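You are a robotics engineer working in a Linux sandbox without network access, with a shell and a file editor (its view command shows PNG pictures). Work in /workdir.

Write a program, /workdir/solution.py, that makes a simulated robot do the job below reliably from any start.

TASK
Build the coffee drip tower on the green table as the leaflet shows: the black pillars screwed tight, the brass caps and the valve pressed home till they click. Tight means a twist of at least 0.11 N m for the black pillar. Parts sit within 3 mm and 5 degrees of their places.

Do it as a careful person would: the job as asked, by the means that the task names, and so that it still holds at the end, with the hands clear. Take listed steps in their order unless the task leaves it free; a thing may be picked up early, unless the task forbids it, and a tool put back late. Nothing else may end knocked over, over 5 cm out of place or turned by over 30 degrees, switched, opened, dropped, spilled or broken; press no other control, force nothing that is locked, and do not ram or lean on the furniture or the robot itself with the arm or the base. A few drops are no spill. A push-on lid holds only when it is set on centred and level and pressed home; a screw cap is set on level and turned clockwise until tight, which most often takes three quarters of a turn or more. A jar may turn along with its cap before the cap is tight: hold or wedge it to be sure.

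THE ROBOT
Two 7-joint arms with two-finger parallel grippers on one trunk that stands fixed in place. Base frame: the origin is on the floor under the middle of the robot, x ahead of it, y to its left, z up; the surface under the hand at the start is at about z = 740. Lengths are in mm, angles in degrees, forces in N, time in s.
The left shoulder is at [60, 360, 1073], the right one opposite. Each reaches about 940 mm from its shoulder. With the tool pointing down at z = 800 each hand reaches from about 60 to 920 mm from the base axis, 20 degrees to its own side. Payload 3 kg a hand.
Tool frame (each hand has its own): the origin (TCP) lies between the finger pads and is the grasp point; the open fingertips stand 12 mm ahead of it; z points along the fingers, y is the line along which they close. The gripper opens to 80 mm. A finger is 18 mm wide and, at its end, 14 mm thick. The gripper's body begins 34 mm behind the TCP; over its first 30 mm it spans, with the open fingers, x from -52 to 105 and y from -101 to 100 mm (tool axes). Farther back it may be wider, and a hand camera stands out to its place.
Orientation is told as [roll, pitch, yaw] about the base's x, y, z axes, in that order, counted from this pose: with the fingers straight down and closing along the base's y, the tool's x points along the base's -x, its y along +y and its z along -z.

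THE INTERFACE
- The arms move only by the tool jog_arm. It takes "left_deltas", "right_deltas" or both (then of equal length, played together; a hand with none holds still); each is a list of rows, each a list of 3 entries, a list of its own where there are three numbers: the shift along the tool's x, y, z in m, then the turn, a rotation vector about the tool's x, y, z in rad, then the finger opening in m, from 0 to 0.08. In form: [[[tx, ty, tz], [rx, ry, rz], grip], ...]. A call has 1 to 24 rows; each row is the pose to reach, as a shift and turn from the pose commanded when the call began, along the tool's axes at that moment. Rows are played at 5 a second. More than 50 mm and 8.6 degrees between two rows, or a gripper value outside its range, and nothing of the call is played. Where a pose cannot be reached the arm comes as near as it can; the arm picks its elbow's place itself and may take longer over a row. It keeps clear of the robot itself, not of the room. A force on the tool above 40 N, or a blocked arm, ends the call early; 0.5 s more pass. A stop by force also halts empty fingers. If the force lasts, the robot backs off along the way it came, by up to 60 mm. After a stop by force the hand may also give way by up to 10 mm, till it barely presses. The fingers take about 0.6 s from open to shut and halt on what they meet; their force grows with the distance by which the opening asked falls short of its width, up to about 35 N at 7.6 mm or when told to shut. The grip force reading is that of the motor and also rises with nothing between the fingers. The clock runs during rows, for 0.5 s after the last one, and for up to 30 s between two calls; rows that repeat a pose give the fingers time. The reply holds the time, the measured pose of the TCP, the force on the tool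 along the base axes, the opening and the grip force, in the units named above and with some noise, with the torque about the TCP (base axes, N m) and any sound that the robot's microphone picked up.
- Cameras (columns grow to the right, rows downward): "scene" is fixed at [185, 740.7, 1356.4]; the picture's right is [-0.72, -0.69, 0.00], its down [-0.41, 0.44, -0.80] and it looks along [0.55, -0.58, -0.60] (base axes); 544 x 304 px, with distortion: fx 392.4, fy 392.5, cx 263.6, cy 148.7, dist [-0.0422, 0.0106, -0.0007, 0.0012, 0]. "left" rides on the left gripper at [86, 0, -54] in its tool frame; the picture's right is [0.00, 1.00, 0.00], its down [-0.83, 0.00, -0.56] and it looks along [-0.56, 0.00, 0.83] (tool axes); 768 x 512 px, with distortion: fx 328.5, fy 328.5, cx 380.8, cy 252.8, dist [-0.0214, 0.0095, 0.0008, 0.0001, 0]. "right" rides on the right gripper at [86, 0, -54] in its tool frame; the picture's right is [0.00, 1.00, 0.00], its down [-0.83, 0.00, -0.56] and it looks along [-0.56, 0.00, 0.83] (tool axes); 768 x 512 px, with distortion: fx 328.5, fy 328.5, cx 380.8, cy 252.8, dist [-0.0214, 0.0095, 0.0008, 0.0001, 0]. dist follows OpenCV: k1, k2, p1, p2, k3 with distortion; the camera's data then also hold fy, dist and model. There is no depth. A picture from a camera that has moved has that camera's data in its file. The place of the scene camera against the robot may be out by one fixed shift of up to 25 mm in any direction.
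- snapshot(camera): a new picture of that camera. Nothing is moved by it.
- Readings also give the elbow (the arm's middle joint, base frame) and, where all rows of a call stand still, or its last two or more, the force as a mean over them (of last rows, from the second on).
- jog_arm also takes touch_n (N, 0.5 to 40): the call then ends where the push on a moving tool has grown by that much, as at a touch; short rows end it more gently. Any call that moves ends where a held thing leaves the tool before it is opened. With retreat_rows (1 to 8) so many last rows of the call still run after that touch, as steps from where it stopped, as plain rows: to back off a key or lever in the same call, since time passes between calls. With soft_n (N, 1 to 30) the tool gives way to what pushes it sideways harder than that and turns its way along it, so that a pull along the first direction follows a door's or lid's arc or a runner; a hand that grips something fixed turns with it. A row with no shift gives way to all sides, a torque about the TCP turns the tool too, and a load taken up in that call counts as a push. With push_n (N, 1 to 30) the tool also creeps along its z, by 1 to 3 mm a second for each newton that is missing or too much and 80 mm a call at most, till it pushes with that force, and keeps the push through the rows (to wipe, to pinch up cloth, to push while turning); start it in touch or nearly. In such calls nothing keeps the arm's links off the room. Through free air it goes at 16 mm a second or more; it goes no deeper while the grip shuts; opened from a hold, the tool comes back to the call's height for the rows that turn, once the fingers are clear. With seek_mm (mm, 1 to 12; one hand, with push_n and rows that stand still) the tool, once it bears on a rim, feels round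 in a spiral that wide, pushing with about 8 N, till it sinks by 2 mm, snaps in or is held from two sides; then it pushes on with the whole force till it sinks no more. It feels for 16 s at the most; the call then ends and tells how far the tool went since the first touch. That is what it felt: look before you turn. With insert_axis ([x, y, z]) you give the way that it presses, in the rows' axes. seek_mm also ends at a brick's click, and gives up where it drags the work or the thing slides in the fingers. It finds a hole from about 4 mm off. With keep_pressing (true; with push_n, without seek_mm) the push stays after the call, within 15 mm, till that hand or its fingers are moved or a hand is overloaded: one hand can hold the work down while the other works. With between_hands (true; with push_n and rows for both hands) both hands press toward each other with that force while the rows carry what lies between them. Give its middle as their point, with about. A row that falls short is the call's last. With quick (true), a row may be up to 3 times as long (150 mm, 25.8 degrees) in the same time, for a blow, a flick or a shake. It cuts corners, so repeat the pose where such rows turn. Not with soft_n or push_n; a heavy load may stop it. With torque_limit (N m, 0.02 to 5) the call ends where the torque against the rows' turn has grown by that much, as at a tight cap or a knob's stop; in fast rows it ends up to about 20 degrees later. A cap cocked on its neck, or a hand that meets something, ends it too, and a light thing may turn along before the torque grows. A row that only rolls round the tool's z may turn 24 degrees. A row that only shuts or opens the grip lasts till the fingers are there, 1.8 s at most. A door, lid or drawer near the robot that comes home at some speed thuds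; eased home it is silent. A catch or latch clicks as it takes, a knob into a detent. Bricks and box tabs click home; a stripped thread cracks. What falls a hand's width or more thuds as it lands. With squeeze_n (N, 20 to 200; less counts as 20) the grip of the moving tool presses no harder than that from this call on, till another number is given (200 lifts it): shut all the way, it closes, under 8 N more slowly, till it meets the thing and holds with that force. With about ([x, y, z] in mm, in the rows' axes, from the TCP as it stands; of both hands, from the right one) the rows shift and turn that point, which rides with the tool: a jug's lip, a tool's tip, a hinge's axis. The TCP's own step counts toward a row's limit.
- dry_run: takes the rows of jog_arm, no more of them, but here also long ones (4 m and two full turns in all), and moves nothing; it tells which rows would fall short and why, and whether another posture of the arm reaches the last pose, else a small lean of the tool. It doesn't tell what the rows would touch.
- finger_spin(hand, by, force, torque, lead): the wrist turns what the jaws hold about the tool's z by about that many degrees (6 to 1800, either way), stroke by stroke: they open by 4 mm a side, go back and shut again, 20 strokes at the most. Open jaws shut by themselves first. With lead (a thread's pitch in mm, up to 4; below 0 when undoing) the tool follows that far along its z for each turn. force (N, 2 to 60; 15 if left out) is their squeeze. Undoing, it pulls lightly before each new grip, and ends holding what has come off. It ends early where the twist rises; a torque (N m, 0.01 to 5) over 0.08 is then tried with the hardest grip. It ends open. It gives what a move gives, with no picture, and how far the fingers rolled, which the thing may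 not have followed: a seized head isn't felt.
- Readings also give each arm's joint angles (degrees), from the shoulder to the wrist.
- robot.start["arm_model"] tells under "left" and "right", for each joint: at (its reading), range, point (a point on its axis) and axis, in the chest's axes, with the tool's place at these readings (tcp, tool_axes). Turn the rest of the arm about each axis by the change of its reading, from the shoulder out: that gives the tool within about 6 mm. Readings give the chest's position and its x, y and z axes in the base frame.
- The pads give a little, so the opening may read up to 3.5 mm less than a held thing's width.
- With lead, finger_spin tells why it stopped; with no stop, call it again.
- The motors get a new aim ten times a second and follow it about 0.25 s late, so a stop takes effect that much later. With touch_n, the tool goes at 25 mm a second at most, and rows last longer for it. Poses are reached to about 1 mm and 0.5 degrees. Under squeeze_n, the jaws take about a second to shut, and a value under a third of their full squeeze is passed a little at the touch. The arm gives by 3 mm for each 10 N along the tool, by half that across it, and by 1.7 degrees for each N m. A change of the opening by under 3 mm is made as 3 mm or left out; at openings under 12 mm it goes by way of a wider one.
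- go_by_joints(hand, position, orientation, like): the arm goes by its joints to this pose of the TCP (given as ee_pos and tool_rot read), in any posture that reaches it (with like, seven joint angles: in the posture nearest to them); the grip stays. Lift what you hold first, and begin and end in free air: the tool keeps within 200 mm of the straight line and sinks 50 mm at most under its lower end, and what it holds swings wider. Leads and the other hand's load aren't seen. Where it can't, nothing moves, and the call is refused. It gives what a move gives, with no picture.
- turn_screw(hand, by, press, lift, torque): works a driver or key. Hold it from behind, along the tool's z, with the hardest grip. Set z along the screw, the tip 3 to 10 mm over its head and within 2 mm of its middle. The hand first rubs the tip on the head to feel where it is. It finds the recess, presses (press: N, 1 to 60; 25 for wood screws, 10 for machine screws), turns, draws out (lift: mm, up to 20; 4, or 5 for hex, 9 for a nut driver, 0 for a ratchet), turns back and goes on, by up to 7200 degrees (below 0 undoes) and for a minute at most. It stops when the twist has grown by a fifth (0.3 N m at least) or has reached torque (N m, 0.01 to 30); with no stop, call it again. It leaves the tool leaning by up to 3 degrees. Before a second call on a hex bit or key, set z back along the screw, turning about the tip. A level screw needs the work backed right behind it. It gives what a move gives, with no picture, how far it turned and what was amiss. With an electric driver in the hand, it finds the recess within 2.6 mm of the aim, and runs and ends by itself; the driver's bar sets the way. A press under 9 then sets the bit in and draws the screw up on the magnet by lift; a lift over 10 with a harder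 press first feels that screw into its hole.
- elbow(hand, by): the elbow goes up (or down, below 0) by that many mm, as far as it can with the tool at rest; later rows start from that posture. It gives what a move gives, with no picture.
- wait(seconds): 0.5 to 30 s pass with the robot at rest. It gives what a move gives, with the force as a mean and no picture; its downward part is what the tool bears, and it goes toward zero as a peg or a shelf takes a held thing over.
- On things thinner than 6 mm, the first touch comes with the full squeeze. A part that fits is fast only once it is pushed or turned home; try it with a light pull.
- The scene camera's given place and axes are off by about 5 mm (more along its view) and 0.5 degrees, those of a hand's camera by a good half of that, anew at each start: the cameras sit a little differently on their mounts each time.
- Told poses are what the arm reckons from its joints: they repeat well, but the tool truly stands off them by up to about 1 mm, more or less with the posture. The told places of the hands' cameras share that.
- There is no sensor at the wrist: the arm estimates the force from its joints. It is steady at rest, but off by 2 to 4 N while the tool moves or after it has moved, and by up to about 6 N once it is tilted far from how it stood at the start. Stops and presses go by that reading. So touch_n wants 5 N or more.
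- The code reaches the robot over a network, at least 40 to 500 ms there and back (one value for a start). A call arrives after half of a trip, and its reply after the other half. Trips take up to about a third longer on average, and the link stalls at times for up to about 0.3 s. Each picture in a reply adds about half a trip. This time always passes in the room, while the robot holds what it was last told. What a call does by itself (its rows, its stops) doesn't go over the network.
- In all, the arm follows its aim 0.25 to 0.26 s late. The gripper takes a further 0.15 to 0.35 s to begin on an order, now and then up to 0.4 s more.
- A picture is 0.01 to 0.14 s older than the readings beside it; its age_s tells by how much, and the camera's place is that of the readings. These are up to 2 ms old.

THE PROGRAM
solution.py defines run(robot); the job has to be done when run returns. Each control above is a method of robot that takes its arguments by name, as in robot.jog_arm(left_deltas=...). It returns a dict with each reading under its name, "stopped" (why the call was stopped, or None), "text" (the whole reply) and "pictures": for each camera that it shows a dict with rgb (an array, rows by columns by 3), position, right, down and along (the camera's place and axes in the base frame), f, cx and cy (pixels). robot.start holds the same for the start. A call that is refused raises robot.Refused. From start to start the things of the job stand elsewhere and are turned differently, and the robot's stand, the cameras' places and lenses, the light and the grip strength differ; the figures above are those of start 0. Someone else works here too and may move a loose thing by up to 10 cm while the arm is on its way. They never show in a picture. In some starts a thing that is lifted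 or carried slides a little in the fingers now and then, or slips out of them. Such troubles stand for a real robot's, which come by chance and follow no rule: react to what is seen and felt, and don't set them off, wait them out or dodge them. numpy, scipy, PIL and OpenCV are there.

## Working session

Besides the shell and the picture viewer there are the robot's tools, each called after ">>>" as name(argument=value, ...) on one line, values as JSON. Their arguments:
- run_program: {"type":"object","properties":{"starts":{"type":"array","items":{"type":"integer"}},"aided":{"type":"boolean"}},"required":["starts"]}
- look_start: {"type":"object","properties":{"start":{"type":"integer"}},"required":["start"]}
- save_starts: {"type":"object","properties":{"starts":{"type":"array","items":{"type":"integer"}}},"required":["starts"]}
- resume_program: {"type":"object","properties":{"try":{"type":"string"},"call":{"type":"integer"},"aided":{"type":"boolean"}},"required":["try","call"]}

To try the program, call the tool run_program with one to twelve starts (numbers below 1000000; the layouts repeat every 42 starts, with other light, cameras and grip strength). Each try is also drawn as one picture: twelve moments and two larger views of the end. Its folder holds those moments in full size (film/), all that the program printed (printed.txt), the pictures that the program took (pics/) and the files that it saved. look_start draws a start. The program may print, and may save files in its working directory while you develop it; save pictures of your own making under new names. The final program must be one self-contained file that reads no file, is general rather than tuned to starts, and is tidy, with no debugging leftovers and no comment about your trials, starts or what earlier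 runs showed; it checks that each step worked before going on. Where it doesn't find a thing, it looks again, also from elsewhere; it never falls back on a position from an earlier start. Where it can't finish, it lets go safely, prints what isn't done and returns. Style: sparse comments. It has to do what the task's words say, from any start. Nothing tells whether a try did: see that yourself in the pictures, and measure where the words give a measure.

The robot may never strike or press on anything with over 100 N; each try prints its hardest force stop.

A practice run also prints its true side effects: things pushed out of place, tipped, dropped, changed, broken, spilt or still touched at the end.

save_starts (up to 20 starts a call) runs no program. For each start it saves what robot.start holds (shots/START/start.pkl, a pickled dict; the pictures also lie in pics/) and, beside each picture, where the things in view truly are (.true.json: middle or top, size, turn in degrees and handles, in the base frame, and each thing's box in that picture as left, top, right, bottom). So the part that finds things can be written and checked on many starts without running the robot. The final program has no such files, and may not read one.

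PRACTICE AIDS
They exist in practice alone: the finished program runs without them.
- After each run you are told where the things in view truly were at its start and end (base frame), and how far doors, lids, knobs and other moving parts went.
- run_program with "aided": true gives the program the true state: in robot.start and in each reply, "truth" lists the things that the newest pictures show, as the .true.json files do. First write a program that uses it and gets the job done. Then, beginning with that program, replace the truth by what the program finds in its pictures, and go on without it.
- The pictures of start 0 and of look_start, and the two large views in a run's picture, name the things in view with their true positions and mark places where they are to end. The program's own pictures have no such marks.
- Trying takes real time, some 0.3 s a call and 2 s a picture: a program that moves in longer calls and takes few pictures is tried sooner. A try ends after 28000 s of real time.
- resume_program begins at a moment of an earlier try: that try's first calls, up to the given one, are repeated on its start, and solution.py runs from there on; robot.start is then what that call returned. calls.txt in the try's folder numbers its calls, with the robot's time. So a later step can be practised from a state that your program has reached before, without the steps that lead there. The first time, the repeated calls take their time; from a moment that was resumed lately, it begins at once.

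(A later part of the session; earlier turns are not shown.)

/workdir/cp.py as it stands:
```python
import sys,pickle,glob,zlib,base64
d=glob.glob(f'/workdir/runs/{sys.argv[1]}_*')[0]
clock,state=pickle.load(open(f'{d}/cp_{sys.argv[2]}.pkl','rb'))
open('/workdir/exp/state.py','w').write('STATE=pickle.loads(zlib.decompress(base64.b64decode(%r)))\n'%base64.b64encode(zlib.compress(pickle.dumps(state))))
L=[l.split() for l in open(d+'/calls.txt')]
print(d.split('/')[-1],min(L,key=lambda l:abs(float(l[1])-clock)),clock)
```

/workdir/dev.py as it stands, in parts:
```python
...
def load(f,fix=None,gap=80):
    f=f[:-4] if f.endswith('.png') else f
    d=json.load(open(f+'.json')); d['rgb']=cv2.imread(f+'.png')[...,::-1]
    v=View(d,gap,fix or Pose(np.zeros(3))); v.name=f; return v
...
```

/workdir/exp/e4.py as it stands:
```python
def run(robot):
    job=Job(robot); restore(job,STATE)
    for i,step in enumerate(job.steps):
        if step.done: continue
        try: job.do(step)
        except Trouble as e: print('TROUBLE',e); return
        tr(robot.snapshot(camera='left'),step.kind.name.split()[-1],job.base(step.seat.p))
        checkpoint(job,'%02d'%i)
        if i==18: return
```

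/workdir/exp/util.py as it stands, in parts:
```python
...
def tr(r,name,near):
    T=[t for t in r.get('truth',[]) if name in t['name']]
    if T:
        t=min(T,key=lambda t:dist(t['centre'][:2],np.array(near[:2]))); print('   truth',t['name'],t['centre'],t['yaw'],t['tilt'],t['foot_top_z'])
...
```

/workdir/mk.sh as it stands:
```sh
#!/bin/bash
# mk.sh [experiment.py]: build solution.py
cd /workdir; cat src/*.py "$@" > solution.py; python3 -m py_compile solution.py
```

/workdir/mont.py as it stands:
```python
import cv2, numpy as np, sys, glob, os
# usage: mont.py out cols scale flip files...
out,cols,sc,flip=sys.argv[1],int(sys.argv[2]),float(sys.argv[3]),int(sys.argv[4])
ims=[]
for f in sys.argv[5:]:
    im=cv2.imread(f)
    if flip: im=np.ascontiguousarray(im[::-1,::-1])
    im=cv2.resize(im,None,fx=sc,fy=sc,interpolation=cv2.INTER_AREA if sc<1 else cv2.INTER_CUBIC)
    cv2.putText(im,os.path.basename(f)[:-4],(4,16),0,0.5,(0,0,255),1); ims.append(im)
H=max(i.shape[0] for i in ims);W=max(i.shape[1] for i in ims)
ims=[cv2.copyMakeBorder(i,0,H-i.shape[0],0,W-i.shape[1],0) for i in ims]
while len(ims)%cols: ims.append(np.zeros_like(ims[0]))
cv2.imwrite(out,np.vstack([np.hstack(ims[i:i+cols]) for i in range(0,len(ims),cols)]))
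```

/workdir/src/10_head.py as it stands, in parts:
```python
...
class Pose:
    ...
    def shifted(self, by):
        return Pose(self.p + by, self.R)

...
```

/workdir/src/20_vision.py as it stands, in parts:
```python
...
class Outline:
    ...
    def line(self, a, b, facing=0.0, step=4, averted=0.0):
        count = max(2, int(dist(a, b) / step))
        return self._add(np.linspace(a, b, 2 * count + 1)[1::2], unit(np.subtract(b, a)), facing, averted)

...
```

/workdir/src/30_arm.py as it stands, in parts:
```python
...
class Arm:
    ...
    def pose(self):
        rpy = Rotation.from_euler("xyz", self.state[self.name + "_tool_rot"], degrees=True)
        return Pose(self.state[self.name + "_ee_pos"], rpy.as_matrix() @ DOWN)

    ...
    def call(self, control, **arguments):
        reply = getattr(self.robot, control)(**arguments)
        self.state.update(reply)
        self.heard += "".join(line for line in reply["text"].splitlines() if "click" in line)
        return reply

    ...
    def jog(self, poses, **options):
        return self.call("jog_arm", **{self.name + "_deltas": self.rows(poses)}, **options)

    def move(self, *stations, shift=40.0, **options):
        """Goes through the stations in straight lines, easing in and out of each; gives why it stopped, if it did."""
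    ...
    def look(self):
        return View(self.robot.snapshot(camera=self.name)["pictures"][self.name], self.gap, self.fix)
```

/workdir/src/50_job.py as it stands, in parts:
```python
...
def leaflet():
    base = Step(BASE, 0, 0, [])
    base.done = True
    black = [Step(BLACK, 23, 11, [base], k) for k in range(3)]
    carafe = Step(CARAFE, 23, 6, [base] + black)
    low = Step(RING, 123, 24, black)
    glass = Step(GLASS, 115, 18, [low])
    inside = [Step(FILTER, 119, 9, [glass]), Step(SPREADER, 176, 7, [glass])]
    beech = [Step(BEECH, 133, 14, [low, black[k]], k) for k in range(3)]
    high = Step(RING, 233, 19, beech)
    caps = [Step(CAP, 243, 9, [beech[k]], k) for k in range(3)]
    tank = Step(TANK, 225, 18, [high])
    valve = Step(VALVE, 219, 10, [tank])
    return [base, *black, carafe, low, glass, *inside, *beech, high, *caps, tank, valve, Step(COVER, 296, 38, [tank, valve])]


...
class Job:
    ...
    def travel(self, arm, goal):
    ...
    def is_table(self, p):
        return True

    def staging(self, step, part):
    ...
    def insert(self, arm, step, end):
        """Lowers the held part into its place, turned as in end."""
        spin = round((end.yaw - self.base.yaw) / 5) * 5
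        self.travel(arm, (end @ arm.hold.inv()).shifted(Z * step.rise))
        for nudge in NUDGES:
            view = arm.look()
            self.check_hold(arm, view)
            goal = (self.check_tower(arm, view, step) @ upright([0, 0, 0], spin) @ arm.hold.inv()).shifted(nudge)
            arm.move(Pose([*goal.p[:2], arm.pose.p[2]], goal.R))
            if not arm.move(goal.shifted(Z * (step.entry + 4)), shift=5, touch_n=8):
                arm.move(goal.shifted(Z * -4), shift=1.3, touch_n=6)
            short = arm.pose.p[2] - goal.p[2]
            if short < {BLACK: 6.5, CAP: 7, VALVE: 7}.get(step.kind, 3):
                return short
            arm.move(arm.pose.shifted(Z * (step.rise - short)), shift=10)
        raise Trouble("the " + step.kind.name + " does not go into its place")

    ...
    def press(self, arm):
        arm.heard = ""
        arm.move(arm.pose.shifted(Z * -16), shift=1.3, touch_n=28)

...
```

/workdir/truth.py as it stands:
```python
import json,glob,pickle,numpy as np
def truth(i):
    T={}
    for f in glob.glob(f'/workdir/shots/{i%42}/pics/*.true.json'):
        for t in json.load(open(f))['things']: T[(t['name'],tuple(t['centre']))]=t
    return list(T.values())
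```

>>> resume_program(try="017_start0", call=187, aided=true)

```text
start 0: the program ran to its end; ended at 820 s after 86 calls; force stops 0; side effects: ct ball3 on the floor; picture: runs/019_start0/film.png
truly, at the start (base frame, mm): beech pillar middle [695.0, -19.0, 811.0], turned -94.0 degrees; beech pillar middle [691.0, -74.0, 811.0], turned -94.0 degrees; beech pillar middle [688.0, -128.0, 811.0], turned -94.0 degrees; walnut ring middle [494.0, 274.0, 745.0], turned 28.0 degrees; walnut ring middle [801.0, 288.0, 745.0], turned -92.0 degrees; amber carafe middle [637.0, 487.0, 774.0], turned -18.0 degrees; grounds glass middle [631.0, 380.0, 774.0], turned 113.0 degrees; blue drip tank middle [738.0, 415.0, 779.0], turned 90.0 degrees; stem filter middle [796.0, 178.0, 766.0], turned -166.0 degrees; drip spreader middle [790.0, -100.0, 748.0], turned -30.0 degrees; tank cover middle [535.0, 118.0, 748.0], turned -176.0 degrees; black pillar middle [625.0, -14.0, 814.0], turned -94.0 degrees; brass cap middle [768.0, -244.0, 748.0], turned 59.0 degrees; black pillar middle [622.0, -69.0, 814.0], turned -94.0 degrees; brass cap middle [683.0, -278.0, 748.0], turned 47.0 degrees; black pillar middle [618.0, -124.0, 814.0], turned -94.0 degrees
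truly, at the end (base frame, mm): beech pillar middle [645.0, 64.0, 933.0], turned -116.0 degrees; beech pillar middle [737.0, 104.0, 933.0], turned -40.0 degrees; beech pillar middle [657.0, 165.0, 933.0], turned -102.0 degrees; walnut ring middle [674.0, 124.0, 868.0], turned 23.0 degrees; walnut ring middle [694.0, 109.0, 978.0], turned -97.0 degrees; amber carafe middle [680.0, 110.0, 797.0], turned -41.0 degrees; grounds glass middle [679.0, 110.0, 889.0], turned 106.0 degrees; blue drip tank middle [738.0, 415.0, 779.0], turned 90.0 degrees; stem filter middle [678.0, 111.0, 886.0], turned -53.0 degrees; drip spreader middle [679.0, 109.0, 925.0], turned -128.0 degrees; tank cover middle [535.0, 118.0, 748.0], turned -176.0 degrees; brass cap middle [657.0, 165.0, 994.0], turned 67.0 degrees; black pillar middle [645.0, 65.0, 825.0], turned -19.0 degrees; brass cap middle [737.0, 103.0, 995.0], turned -78.0 degrees; black pillar middle [657.0, 164.0, 825.0], turned 11.0 degrees; drip valve middle [579.0, -171.0, 812.0], turned -94.0 degrees
PLAN walnut ring left cost 5.9 pick [786.5 288.5 740. ] yaw -32 lean -0 put yaw -37 lean -0 0.3s
  took: moved [-0.38  0.39  0.  ] gap 18.0 hold [ 0.01 -0.23 -0.3 ] [-0.2  -0.   -0.07]
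  hold [-0.03 -0.01 -0.  ] [ 0.14 -0.07  0.05] score 0.73 gap 18.0
  tower [679.41 110.39] -7.5 guides [-0.06  0.  ] 0.1 score 0.69 0.77
    [jog_arm left] touch z 986.0 F [ 2.3 -1.9 -0.7]
  inserted: short -0.2
   truth walnut ring [674.0, 124.0, 868.0] 23.0 0 [863.0, 873.0]
== checkpoint 12 clock 684.6
PLAN brass cap right cost 10.2 pick [ 676.43 -286.29  749.91] yaw 48 lean -40 put yaw -262 lean 61 0.3s
  took: moved [ 0.03 -0.38  0.  ] gap 14.9 hold [ 0.34 -0.36  0.31] [0.17 0.1  0.16]
  hold [-1.02  0.08 -0.34] [-0.04 -0.54  0.02] score 0.85 gap 14.9
  tower [678.5  109.28] -3.6 guides [ 0.25 -0.63] -0.0 score 0.59 0.73
    [jog_arm right] touch z 999.8 F [-0.7  0.2  0.7]
  inserted: short 2.0
   truth brass cap [737.0, 104.0, 995.0] -80.0 0 [985.0, 1005.0]
== checkpoint 13 clock 718.8
PLAN brass cap right cost 20.1 pick [ 762.94 -252.41  749.91] yaw 59 lean -0 stage [460.     0.   749.91] yaw -61 lean -0 1.7s
  took: moved [-0.21 -1.64  0.  ] gap 14.9 hold [0.13 0.62 0.2 ] [-0.1 -0.2  0. ]
  hold [-0.72 -0.36 -0.31] [ 0.05 -0.27 -0.52] score 0.79 gap 14.9
    [jog_arm right] touch z 753.2 F [-0.2  2.8  0.6]
PLAN brass cap left cost 9.9 pick [460.     0.   749.91] yaw -61 lean -40 put yaw -124 lean 61 0.2s
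  took: moved [-0.32 -1.07  0.  ] gap 14.6 hold [ 0.68 -0.31 -0.57] [-0.12  0.1  -0.34]
  hold [0.36 0.03 0.27] [-0.03 -0.6   0.08] score 0.81 gap 14.6
  tower [678.65 108.7 ] -7.5 guides [0.2  0.56] -0.0 score 0.43 0.62
    [jog_arm left] touch z 1001.0 F [2.5 0.2 2. ]
  inserted: short 1.8
    [jog_arm left] heard: snap | touch z 996.8 F [1.2 0.6 4.5]
   truth brass cap [657.0, 164.0, 994.0] 68.0 0 [983.0, 1004.0]
== checkpoint 14 clock 784.0
PLAN brass cap right cost 22.5 pick [788.24 -35.03 749.91] yaw 6 lean 12 stage [ 610.   -360.    749.91] yaw -54 lean 12 1.0s
  took: moved [-0.75 -0.92  0.  ] gap 14.9 hold [0.77 0.05 0.24] [-0.01 -0.1  -0.04]
  hold [-0.05 -0.06 -0.1 ] [ 0.01 -0.35 -0.08] score 0.80 gap 14.9
    [jog_arm right] heard: thud, thud z 750.8 F [ 1.3  2.5 -0.1]
PLAN brass cap right cost 10.1 pick [ 610.   -360.    749.91] yaw -54 lean -40 put yaw -233 lean 61 0.1s
TROUBLE the brass cap is not where it was
```

```bash
cd /workdir && head -30 runs/019_start0/printed.txt | cut -c1-220; python3 mont.py tmp/m.png 4 0.55 0 runs/019_start0/d*.jpg
```

```text
PLAN walnut ring left cost 5.9 pick [786.5 288.5 740. ] yaw -32 lean -0 put yaw -37 lean -0 0.3s
  took: moved [-0.38  0.39  0.  ] gap 18.0 hold [ 0.01 -0.23 -0.3 ] [-0.2  -0.   -0.07]
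  hold [-0.03 -0.01 -0.  ] [ 0.14 -0.07  0.05] score 0.73 gap 18.0
  tower [679.41 110.39] -7.5 guides [-0.06  0.  ] 0.1 score 0.69 0.77
    [jog_arm left] touch z 986.0 F [ 2.3 -1.9 -0.7]
  inserted: short -0.2
   truth walnut ring [674.0, 124.0, 868.0] 23.0 0 [863.0, 873.0]
== checkpoint 12 clock 684.6
PLAN brass cap right cost 10.2 pick [ 676.43 -286.29  749.91] yaw 48 lean -40 put yaw -262 lean 61 0.3s
  took: moved [ 0.03 -0.38  0.  ] gap 14.9 hold [ 0.34 -0.36  0.31] [0.17 0.1  0.16]
  hold [-1.02  0.08 -0.34] [-0.04 -0.54  0.02] score 0.85 gap 14.9
  tower [678.5  109.28] -3.6 guides [ 0.25 -0.63] -0.0 score 0.59 0.73
    [jog_arm right] touch z 999.8 F [-0.7  0.2  0.7]
  inserted: short 2.0
   truth brass cap [737.0, 104.0, 995.0] -80.0 0 [985.0, 1005.0]
== checkpoint 13 clock 718.8
PLAN brass cap right cost 20.1 pick [ 762.94 -252.41  749.91] yaw 59 lean -0 stage [460.     0.   749.91] yaw -61 lean -0 1.7s
  took: moved [-0.21 -1.64  0.  ] gap 14.9 hold [0.13 0.62 0.2 ] [-0.1 -0.2  0. ]
  hold [-0.72 -0.36 -0.31] [ 0.05 -0.27 -0.52] score 0.79 gap 14.9
    [jog_arm right] touch z 753.2 F [-0.2  2.8  0.6]
PLAN brass cap left cost 9.9 pick [460.     0.   749.91] yaw -61 lean -40 put yaw -124 lean 61 0.2s
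  took: moved [-0.32 -1.07  0.  ] gap 14.6 hold [ 0.68 -0.31 -0.57] [-0.12  0.1  -0.34]
  hold [0.36 0.03 0.27] [-0.03 -0.6   0.08] score 0.81 gap 14.6
  tower [678.65 108.7 ] -7.5 guides [0.2  0.56] -0.0 score 0.43 0.62
    [jog_arm left] touch z 1001.0 F [2.5 0.2 2. ]
  inserted: short 1.8
    [jog_arm left] heard: snap | touch z 996.8 F [1.2 0.6 4.5]
   truth brass cap [657.0, 164.0, 994.0] 68.0 0 [983.0, 1004.0]
== checkpoint 14 clock 784.0
PLAN brass cap right cost 22.5 pick [788.24 -35.03 749.91] yaw 6 lean 12 stage [ 610.   -360.    749.91] yaw -54 lean 12 1.0s
```

View /workdir/tmp/m.png

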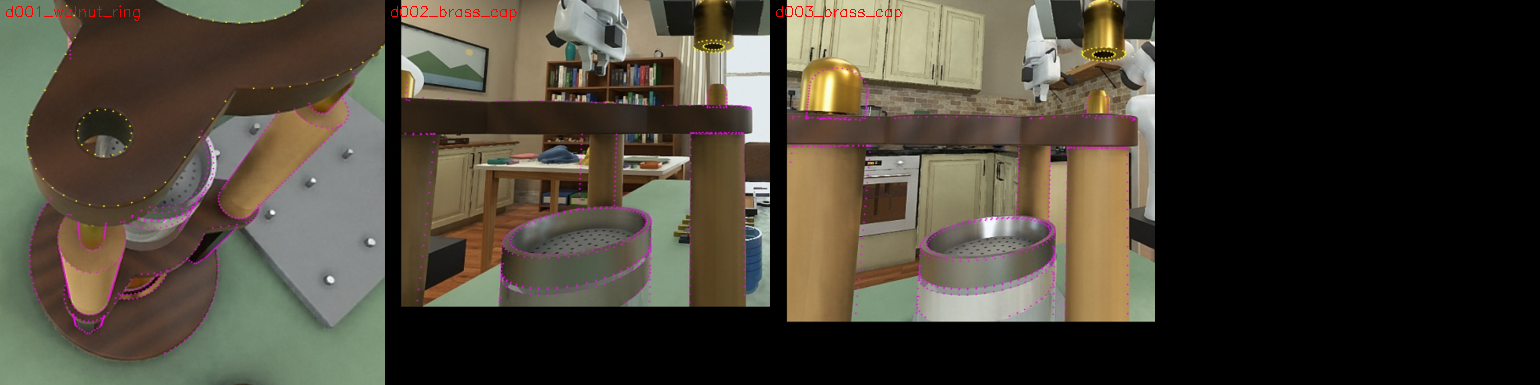

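```bash
cd /workdir && sed -n '188,232p' runs/019_start0/calls.txt | tr '\n' ';'; ls runs/019_start0/pics/*.png | tr '\n' ' '
```

```text
188 654.9 s jog_arm;189 659.8 s jog_arm;190 659.9 s snapshot;191 661.1 s jog_arm;192 664.1 s jog_arm;193 665.5 s jog_arm;194 667.0 s jog_arm;195 668.0 s jog_arm;196 672.3 s jog_arm;197 672.5 s snapshot;198 673.8 s jog_arm;199 675.8 s jog_arm;200 680.8 s jog_arm;201 682.1 s jog_arm;202 683.5 s jog_arm;203 684.6 s jog_arm;204 684.7 s snapshot;205 688.6 s jog_arm;206 692.1 s jog_arm;207 692.3 s snapshot;208 693.5 s jog_arm;209 695.8 s jog_arm;210 697.4 s jog_arm;211 698.9 s jog_arm;212 699.7 s jog_arm;213 704.5 s jog_arm;214 704.6 s snapshot;215 705.9 s jog_arm;216 707.1 s jog_arm;217 710.3 s jog_arm;218 713.6 s jog_arm;219 716.5 s jog_arm;220 717.9 s jog_arm;221 718.8 s jog_arm;222 719.0 s snapshot;223 723.9 s jog_arm;224 724.0 s snapshot;225 725.2 s jog_arm;226 727.3 s jog_arm;227 728.7 s jog_arm;228 730.2 s jog_arm;229 731.0 s jog_arm;230 736.9 s jog_arm;231 738.6 s jog_arm;232 738.7 s snapshot;runs/019_start0/pics/220_left.png runs/019_start0/pics/227_left.png runs/019_start0/pics/235_left.png runs/019_start0/pics/238_right.png runs/019_start0/pics/245_right.png runs/019_start0/pics/253_left.png runs/019_start0/pics/256_right.png runs/019_start0/pics/264_right.png runs/019_start0/pics/272_left.png runs/019_start0/pics/281_left.png runs/019_start0/pics/289_left.png runs/019_start0/pics/292_right.png runs/019_start0/pics/300_right.png runs/019_start0/pics/307_right.png 
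```

```bash
cd /workdir && cat > exp/e5.py <<'E'
def run(robot):
    job=Job(robot); a=job.arms['right']; a.opening=0
    P=a.pose; print(P.p,a.force)
    for i in range(1,13):
        r=a.jog([P.shifted(-Z*1.4*i)]*3); print(i,a.pose.p,a.force,a.gap); tr(r,'cap',P.p)
        if i%4==0: a.look()
E
./mk.sh exp/util.py exp/e5.py
```

```text
(no output)
```

>>> resume_program(try="019_start0", call=217, aided=true)

```text
start 0: the program ran to its end; ended at 726 s after 15 calls; force stops 3, the hardest at 48 N; side effects: ct ball2 is still touched; ct ring2 is still touched; picture: runs/020_start0/film.png
truly, at the start (base frame, mm): beech pillar middle [695.0, -19.0, 811.0], turned -94.0 degrees; beech pillar middle [691.0, -74.0, 811.0], turned -94.0 degrees; beech pillar middle [688.0, -128.0, 811.0], turned -94.0 degrees; walnut ring middle [494.0, 274.0, 745.0], turned 28.0 degrees; walnut ring middle [801.0, 288.0, 745.0], turned -92.0 degrees; amber carafe middle [637.0, 487.0, 774.0], turned -18.0 degrees; grounds glass middle [631.0, 380.0, 774.0], turned 113.0 degrees; blue drip tank middle [738.0, 415.0, 779.0], turned 90.0 degrees; stem filter middle [796.0, 178.0, 766.0], turned -166.0 degrees; drip spreader middle [790.0, -100.0, 748.0], turned -30.0 degrees; tank cover middle [535.0, 118.0, 748.0], turned -176.0 degrees; black pillar middle [625.0, -14.0, 814.0], turned -94.0 degrees; brass cap middle [768.0, -244.0, 748.0], turned 59.0 degrees; black pillar middle [622.0, -69.0, 814.0], turned -94.0 degrees; brass cap middle [683.0, -278.0, 748.0], turned 47.0 degrees; black pillar middle [618.0, -124.0, 814.0], turned -94.0 degrees
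truly, at the end (base frame, mm): beech pillar middle [645.0, 65.0, 933.0], turned -116.0 degrees; beech pillar middle [738.0, 104.0, 933.0], turned -41.0 degrees; beech pillar middle [657.0, 164.0, 933.0], turned -101.0 degrees; walnut ring middle [674.0, 124.0, 868.0], turned 23.0 degrees; walnut ring middle [695.0, 109.0, 978.0], turned -97.0 degrees; amber carafe middle [680.0, 110.0, 797.0], turned -41.0 degrees; grounds glass middle [679.0, 110.0, 889.0], turned 106.0 degrees; blue drip tank middle [738.0, 415.0, 779.0], turned 90.0 degrees; stem filter middle [678.0, 111.0, 886.0], turned -53.0 degrees; drip spreader middle [679.0, 109.0, 925.0], turned -128.0 degrees; tank cover middle [535.0, 118.0, 748.0], turned -176.0 degrees; black pillar middle [737.0, 104.0, 825.0], turned -33.0 degrees; brass cap middle [768.0, -244.0, 748.0], turned 59.0 degrees; black pillar middle [645.0, 65.0, 825.0], turned -19.0 degrees; brass cap middle [738.0, 104.0, 994.0], turned -79.0 degrees; black pillar middle [657.0, 164.0, 825.0], turned 11.0 degrees
[738.6  95.5 999.7] [-0.7  0.2  0.7]
1 [738.9  95.3 999.6] [-0.1  0.5  4.4] 14.9
   truth brass cap [798.0, -34.0, 748.0] 6.0 101 [738.0, 758.0]
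2 [738.6  95.5 999.4] [-0.1 -0.6  7.3] 14.9
   truth brass cap [798.0, -34.0, 748.0] 6.0 101 [738.0, 758.0]
3 [739.   96.  999.4] [ 0.  -1.2 15.4] 14.9
   truth brass cap [798.0, -34.0, 748.0] 6.0 101 [738.0, 758.0]
4 [738.9  95.3 997.9] [ 0.  -0.8 19.1] 14.9
   truth brass cap [798.0, -34.0, 748.0] 6.0 101 [738.0, 758.0]
    [jog_arm right] heard: snap z 996.6 F [ 0.7  0.1 26. ]
5 [739.1  95.2 996.6] [ 0.7  0.1 26. ] 14.9
   truth brass cap [737.0, 104.0, 994.0] -79.0 0 [983.0, 1004.0]
6 [739.1  95.2 996.5] [ 0.8 -1.  34.2] 14.9
   truth brass cap [737.0, 104.0, 994.0] -79.0 0 [983.0, 1004.0]
    [jog_arm right] stops so far: 1, the hardest at 44 N | stopped in row 2 (right hand): the force on the tool passed its limit at 44 N (the readings are from after the stop); the commanded pose is now the measured one z 996.9 F [-2.9 -0.7  5.1]
7 [740.   95.2 996.9] [-2.9 -0.7  5.1] 14.9
   truth brass cap [738.0, 104.0, 994.0] -79.0 0 [983.0, 1004.0]
    [jog_arm right] stops so far: 1, the hardest at 44 N z 996.9 F [ 0.3  1.2 16.9]
8 [739.5  94.7 996.9] [ 0.3  1.2 16.9] 14.9
   truth brass cap [738.0, 104.0, 994.0] -79.0 0 [983.0, 1004.0]
    [jog_arm right] stops so far: 1, the hardest at 44 N z 996.8 F [ 1.7  0.6 32. ]
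9 [739.6  94.8 996.8] [ 1.7  0.6 32. ] 14.9
   truth brass cap [738.0, 104.0, 994.0] -79.0 0 [983.0, 1004.0]
    [jog_arm right] stops so far: 2, the hardest at 48 N | stopped in row 2 (right hand): the force on the tool passed its limit at 48 N (the readings are from after the stop); the commanded pose is now the measured one z 996.7 F [-1.4 -1.8  4.4]
10 [740.7  95.1 996.7] [-1.4 -1.8  4.4] 14.9
   truth brass cap [739.0, 104.0, 994.0] -79.0 0 [983.0, 1004.0]
    [jog_arm right] stops so far: 2, the hardest at 48 N z 996.6 F [-0.3 -4.1 23.4]
11 [740.2  94.8 996.6] [-0.3 -4.1 23.4] 14.9
   truth brass cap [738.0, 104.0, 994.0] -79.0 0 [983.0, 1004.0]
    [jog_arm right] stops so far: 3, the hardest at 48 N | stopped in row 3 (right hand): the force on the tool passed its limit at 45 N (the readings are from after the stop); the commanded pose is now the measured one z 996.7 F [-1.2 -0.8  5. ]
12 [740.4  95.  996.7] [-1.2 -0.8  5. ] 14.9
   truth brass cap [738.0, 104.0, 994.0] -79.0 0 [983.0, 1004.0]
```

```bash
cd /workdir
python3 - <<'E'
s=open('/workdir/src/50_job.py').read()
s=s.replace("arm.move(goal.shifted(Z * -4), shift=1.3, touch_n=6)","arm.move(goal.shifted(Z * -10), shift=1.3, touch_n=6)")
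s=s.replace('''        arm.heard = ""
        arm.move(arm.pose.shifted(Z * -16), shift=1.3, touch_n=28)''','''        arm.move(arm.pose.shifted(Z * -36), shift=1.5, touch_n=30)''')
s=s.replace("        return True\n","        return p[1] > -270\n")
open('/workdir/src/50_job.py','w').write(s)
s=open('/workdir/src/30_arm.py').read()
s=s.replace('if "click" in line','if line.startswith("heard")')
open('/workdir/src/30_arm.py','w').write(s)
E
python3 cp.py 019 14; ./mk.sh exp/util.py exp/state.py exp/hooks.py exp/e4.py
```

```text
019_start0 ['255', '784.0', 's', 'jog_arm'] 784.0
```

>>> resume_program(try="019_start0", call=255, aided=true)

```text
start 0: the program ran to its end; ended at 954 s after 84 calls; force stops 0; side effects: none; picture: runs/021_start0/film.png
truly, at the start (base frame, mm): beech pillar middle [695.0, -19.0, 811.0], turned -94.0 degrees; beech pillar middle [691.0, -74.0, 811.0], turned -94.0 degrees; beech pillar middle [688.0, -128.0, 811.0], turned -94.0 degrees; walnut ring middle [494.0, 274.0, 745.0], turned 28.0 degrees; walnut ring middle [801.0, 288.0, 745.0], turned -92.0 degrees; amber carafe middle [637.0, 487.0, 774.0], turned -18.0 degrees; grounds glass middle [631.0, 380.0, 774.0], turned 113.0 degrees; blue drip tank middle [738.0, 415.0, 779.0], turned 90.0 degrees; stem filter middle [796.0, 178.0, 766.0], turned -166.0 degrees; drip spreader middle [790.0, -100.0, 748.0], turned -30.0 degrees; tank cover middle [535.0, 118.0, 748.0], turned -176.0 degrees; black pillar middle [625.0, -14.0, 814.0], turned -94.0 degrees; brass cap middle [768.0, -244.0, 748.0], turned 59.0 degrees; black pillar middle [622.0, -69.0, 814.0], turned -94.0 degrees; brass cap middle [683.0, -278.0, 748.0], turned 47.0 degrees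; black pillar middle [618.0, -124.0, 814.0], turned -94.0 degrees
truly, at the end (base frame, mm): beech pillar middle [645.0, 64.0, 932.0], turned -118.0 degrees; beech pillar middle [737.0, 104.0, 932.0], turned -40.0 degrees; beech pillar middle [657.0, 165.0, 932.0], turned -102.0 degrees; walnut ring middle [674.0, 124.0, 868.0], turned 23.0 degrees; walnut ring middle [694.0, 109.0, 978.0], turned -97.0 degrees; amber carafe middle [680.0, 110.0, 797.0], turned -41.0 degrees; grounds glass middle [679.0, 110.0, 889.0], turned 106.0 degrees; blue drip tank middle [680.0, 112.0, 1004.0], turned 84.0 degrees; stem filter middle [678.0, 111.0, 885.0], turned -53.0 degrees; drip spreader middle [679.0, 109.0, 924.0], turned -128.0 degrees; tank cover middle [681.0, 112.0, 1044.0], turned 178.0 degrees; black pillar middle [737.0, 104.0, 825.0], turned -33.0 degrees; brass cap middle [657.0, 165.0, 993.0], turned 67.0 degrees; black pillar middle [645.0, 65.0, 825.0], turned -19.0 degrees; brass cap middle [738.0, 103.0, 995.0], turned -78.0 degrees; black pillar middle [657.0, 164.0, 825.0], turned 11.0 degrees
PLAN brass cap right cost 21.9 pick [788.24 -35.03 749.91] yaw 6 lean 12 stage [460.   240.   749.91] yaw -204 lean 12 1.4s
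  took: moved [-1.18 -1.09  0.  ] gap 14.9 hold [ 0.43 -0.26  0.31] [-0.26  0.2   0.19]
  hold [-0.13  0.02 -0.07] [-0.   -0.5   0.02] score 0.85 gap 14.9
    [jog_arm right] touch z 755.5 F [0.3 1.9 0.2]
PLAN brass cap right cost 10.7 pick [460.   240.   749.91] yaw -204 lean -40 put yaw -233 lean 61 0.1s
  took: moved [-0.04  0.85  0.  ] gap 14.4 hold [-1.11  0.07  0.67] [0.33 0.1  0.2 ]
  hold [ 0.21 -0.16  0.03] [ 0.06 -0.69  0.09] score 0.82 gap 14.4
  tower [679.82 109.84] -6.2 guides [0.08 0.28] -0.0 score 0.55 0.70
    [jog_arm right] touch z 999.6 F [-0.5 -0.2  0.3]
  inserted: short 1.6
    [jog_arm right] heard: snap | touch z 996.9 F [-0.5 -0.2  2.9]
   truth brass cap [737.0, 103.0, 995.0] -78.0 0 [985.0, 1005.0]
== checkpoint 15 clock 852.0
PLAN drip tank left cost 1.6 pick [738.  414.4 740. ] yaw 0 lean -0 put yaw -6 lean -0 1.2s
  took: moved [0.67 0.28 0.  ] gap 55.7 hold [ 0.03 -0.22 -0.6 ] [-0.1  0.2  0.3]
  hold [0.28 0.02 0.03] [0.09 0.04 0.  ] score 0.69 gap 55.7
  tower [679.8  110.77] -6.4 guides [-0.29 -0.19] -0.0 score 0.71 0.76
    [jog_arm left] touch z 1038.8 F [ 0.8 -0.9 -0.9]
  inserted: short 0.4
   truth blue drip tank [679.0, 111.0, 1004.0] 84.0 0 [965.0, 1043.0]
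== checkpoint 16 clock 887.0
PLAN drip valve left cost 2.4 pick [ 579.1 -172.2  755. ] yaw -45 lean -0 put yaw -21 lean -0 0.9s
  took: moved [0.77 0.79 0.  ] gap 11.0 hold [ 0.01 -0.03 -0.1 ] [ 0.3 -0.1  0.1]
  hold [ 0.24 -0.03 -0.13] [-0.14  0.45  0.  ] score 0.82 gap 11.0
  tower [679.56 110.85] -6.5 guides [-0.13  0.21] -0.0 score 0.71 0.70
    [jog_arm left] touch z 1065.9 F [ 1.2  0.  -1.4]
  inserted: short -0.8
    [jog_arm left] heard: snap | touch z 1063.8 F [-0.1 -0.6  2.3]
== checkpoint 17 clock 919.4
PLAN tank cover left cost 5.7 pick [534.7 117.9 740. ] yaw 0 lean -0 put yaw -6 lean -0 1.0s
  took: moved [0.6  0.03 0.  ] gap 55.0 hold [ 0.    0.13 -0.  ] [-0.   0.1 -0.2]
  hold [ 0.06 -0.26  0.03] [ 0.09 -0.12 -0.  ] score 0.87 gap 55.0
  tower [680.18 111.33] -6.8 guides [0.09 0.26] -0.0 score 0.71 0.73
    [jog_arm left] touch z 1056.3 F [ 1.5 -0.2  0.1]
  inserted: short -0.2
   truth tank cover [681.0, 112.0, 1044.0] 178.0 0 [1036.0, 1053.0]
== checkpoint 18 clock 953.5
```

```bash
cd /workdir && python3 mont.py tmp/m.png 4 0.6 0 runs/021_start0/d*.jpg
```

```text
(no output)
```

View /workdir/tmp/m.png

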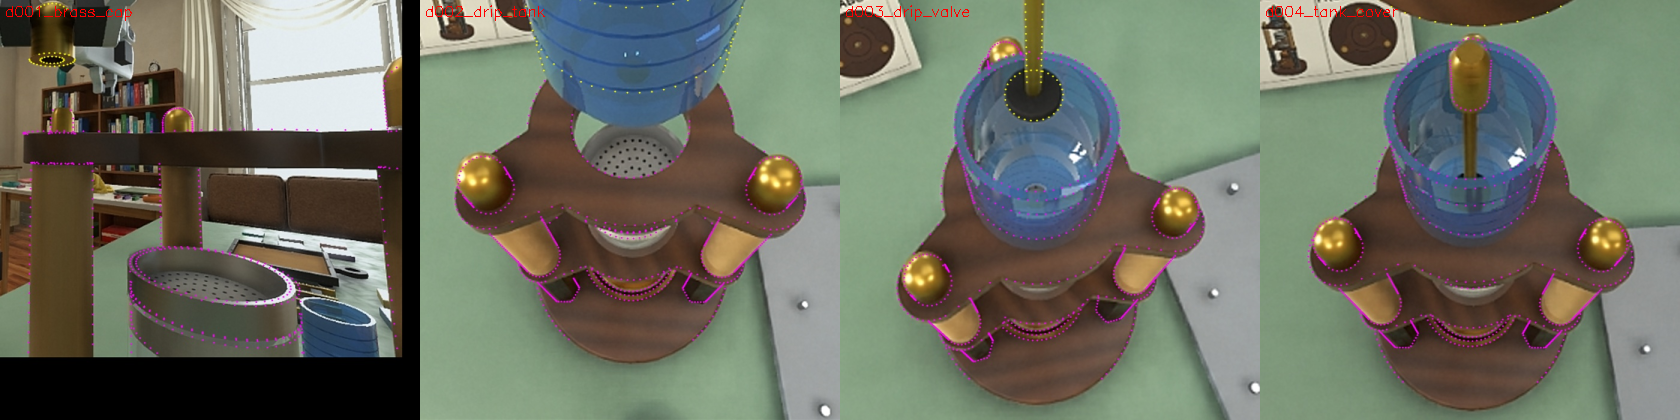

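```bash
cd /workdir && sed -i 's/Step(VALVE, 219, 10/Step(VALVE, 216, 12/' src/50_job.py
python3 - <<'E'
import numpy as np,pickle,collections
from truth import truth
B=np.load('tmp/bases.npy'); print(B.shape)
D=collections.defaultdict(list); S=[]
for i in range(42):
    for t in truth(i): D[t['name']].append([*(np.array(t['centre'][:2])-B[i][:2]),*t['centre']])
    s=pickle.load(open(f'shots/{i}/start.pkl','rb')); S.append([*s['left_ee_pos'],*s['right_ee_pos'],*s['left_tool_rot'],*s['right_tool_rot']])
np.set_printoptions(precision=0,suppress=True,linewidth=170)
for k,v in D.items(): v=np.array(v); print(k,len(v),v.min(0),v.max(0))
S=np.array(S); print(S.min(0),S.max(0))
import cv2
L=[]
for i in range(42):
    r=[]
    for h in ('left','right'):
        im=cv2.imread(f'shots/{i}/pics/000_{h}.png'); g=cv2.cvtColor(im,cv2.COLOR_BGR2GRAY).astype(np.float32)
        r+= [int(np.median(g[100:330])), round(float(np.percentile(np.hypot(cv2.Sobel(g,-1,1,0),cv2.Sobel(g,-1,0,1)),99.5)/np.percentile(np.hypot(*[cv2.Sobel(cv2.GaussianBlur(g,(0,0),2),-1,a,1-a) for a in (0,1)]),99.5)),1)]
    L.append((i,*r))
print(L)
E
```

```text
(42, 3)
beech pillar 126 [ -44. -323.  539. -333.  811.] [ 154. -123.  800.   39.  811.]
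walnut ring 84 [-284.    1.  339.   15.  745.] [157. 305. 850. 390. 745.]
amber carafe 42 [-263.  120.  317.  131.  774.] [  9. 379. 637. 544. 774.]
grounds glass 42 [-237.  -57.  345.  -43.  774.] [182. 382. 841. 571. 774.]
blue drip tank 42 [-230.   51.  351.  160.  779.] [184. 388. 865. 536. 779.]
stem filter 42 [-267. -400.  309. -386.  766.] [326. 164. 927. 270. 766.]
drip spreader 42 [-213. -313.  398. -304.  748.] [292. 180. 921. 194. 748.]
tank cover 42 [-191. -285.  414. -323.  748.] [275. 186. 882. 195. 748.]
black pillar 126 [-114. -309.  474. -338.  814.] [  85. -122.  730.   50.  814.]
brass cap 83 [-269. -409.  422. -443.  748.] [237. 149. 895. 306. 760.]
drip valve 1 [ -18. -297.  565. -286.  812.] [ -18. -297.  565. -286.  812.]
[ 409.   40.  985.  303. -702.  986.   -0.   -0.   -0.    0.   -0.   -0.] [ 664.  352. 1091.  649.  -38. 1093.    0.    0.    0.    0.    0.    0.]
[(0, 141, 2.9, 108, 2.7), (1, 114, 2.4, 128, 2.6), (2, 129, 2.6, 116, 2.0), (3, 133, 2.3, 111, 2.3), (4, 134, 2.4, 111, 2.3), (5, 126, 2.1, 114, 2.7), (6, 123, 2.1, 113, 2.4), (7, 147, 2.8, 118, 2.3), (8, 137, 2.2, 113, 2.6), (9, 129, 2.2, 125, 2.2), (10, 189, 2.4, 132, 2.4), (11, 120, 1.9, 131, 2.1), (12, 108, 2.1, 110, 2.7), (13, 140, 2.4, 125, 2.5), (14, 141, 2.7, 94, 2.2), (15, 108, 2.2, 115, 1.9), (16, 143, 2.2, 119, 2.4), (17, 159, 2.0, 104, 2.2), (18, 160, 2.6, 130, 2.5), (19, 138, 2.0, 110, 2.3), (20, 134, 2.0, 116, 2.5), (21, 151, 2.1, 108, 2.3), (22, 110, 2.8, 112, 2.2), (23, 129, 2.8, 118, 2.6), (24, 147, 2.7, 129, 1.9), (25, 136, 2.4, 119, 2.0), (26, 148, 2.1, 118, 2.4), (27, 130, 2.4, 128, 2.4), (28, 131, 2.4, 121, 2.3), (29, 150, 2.8, 131, 2.6), (30, 149, 2.5, 112, 2.3), (31, 136, 2.3, 118, 2.6), (32, 149, 2.0, 134, 2.5), (33, 127, 2.4, 98, 2.0), (34, 114, 2.4, 94, 2.2),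 (35, 103, 2.8, 115, 2.6), (36, 124, 2.9, 101, 2.7), (37, 117, 2.9, 116, 2.0), (38, 119, 2.2, 114, 2.7), (39, 123, 2.5, 126, 2.7), (40, 134, 2.6, 109, 2.3), (41, 113, 2.2, 116, 2.1)]
```

```bash
cd /workdir && python3 mont.py tmp/m.png 4 0.52 1 shots/{10,14,17,35,34,15,4,24}/pics/000_left.png shots/{10,14,17,35,34,15,4,24}/pics/000_right.png; python3 -c "
import numpy as np; print(np.round(np.load('/workdir/tmp/bases.npy')).astype(int).tolist())"
```

```text
[[677, 108, 0], [681, 58, 0], [627, 106, 0], [584, -39, -1], [628, 9, 0], [680, 111, 0], [581, 159, 0], [581, 8, 0], [632, 113, 0], [579, 12, 0], [679, 60, 0], [628, 63, 0], [580, 109, 0], [579, 14, 0], [729, 106, 0], [581, 210, 0], [582, 161, 0], [751, -34, 16], [633, 113, 0], [629, 165, 0], [630, 158, 0], [580, 107, 1], [583, 11, 0], [577, 157, 0], [677, 61, 0], [581, -40, 0], [632, 163, 0], [679, 60, 0], [582, -40, 0], [581, 109, 0], [677, 57, 0], [629, -35, 0], [582, 157, 0], [576, 11, 0], [577, 14, 0], [628, 9, 0], [581, 14, 0], [583, 10, 0], [680, 12, 0], [579, -40, 0], [580, 11, 0], [575, 7, 0]]
```

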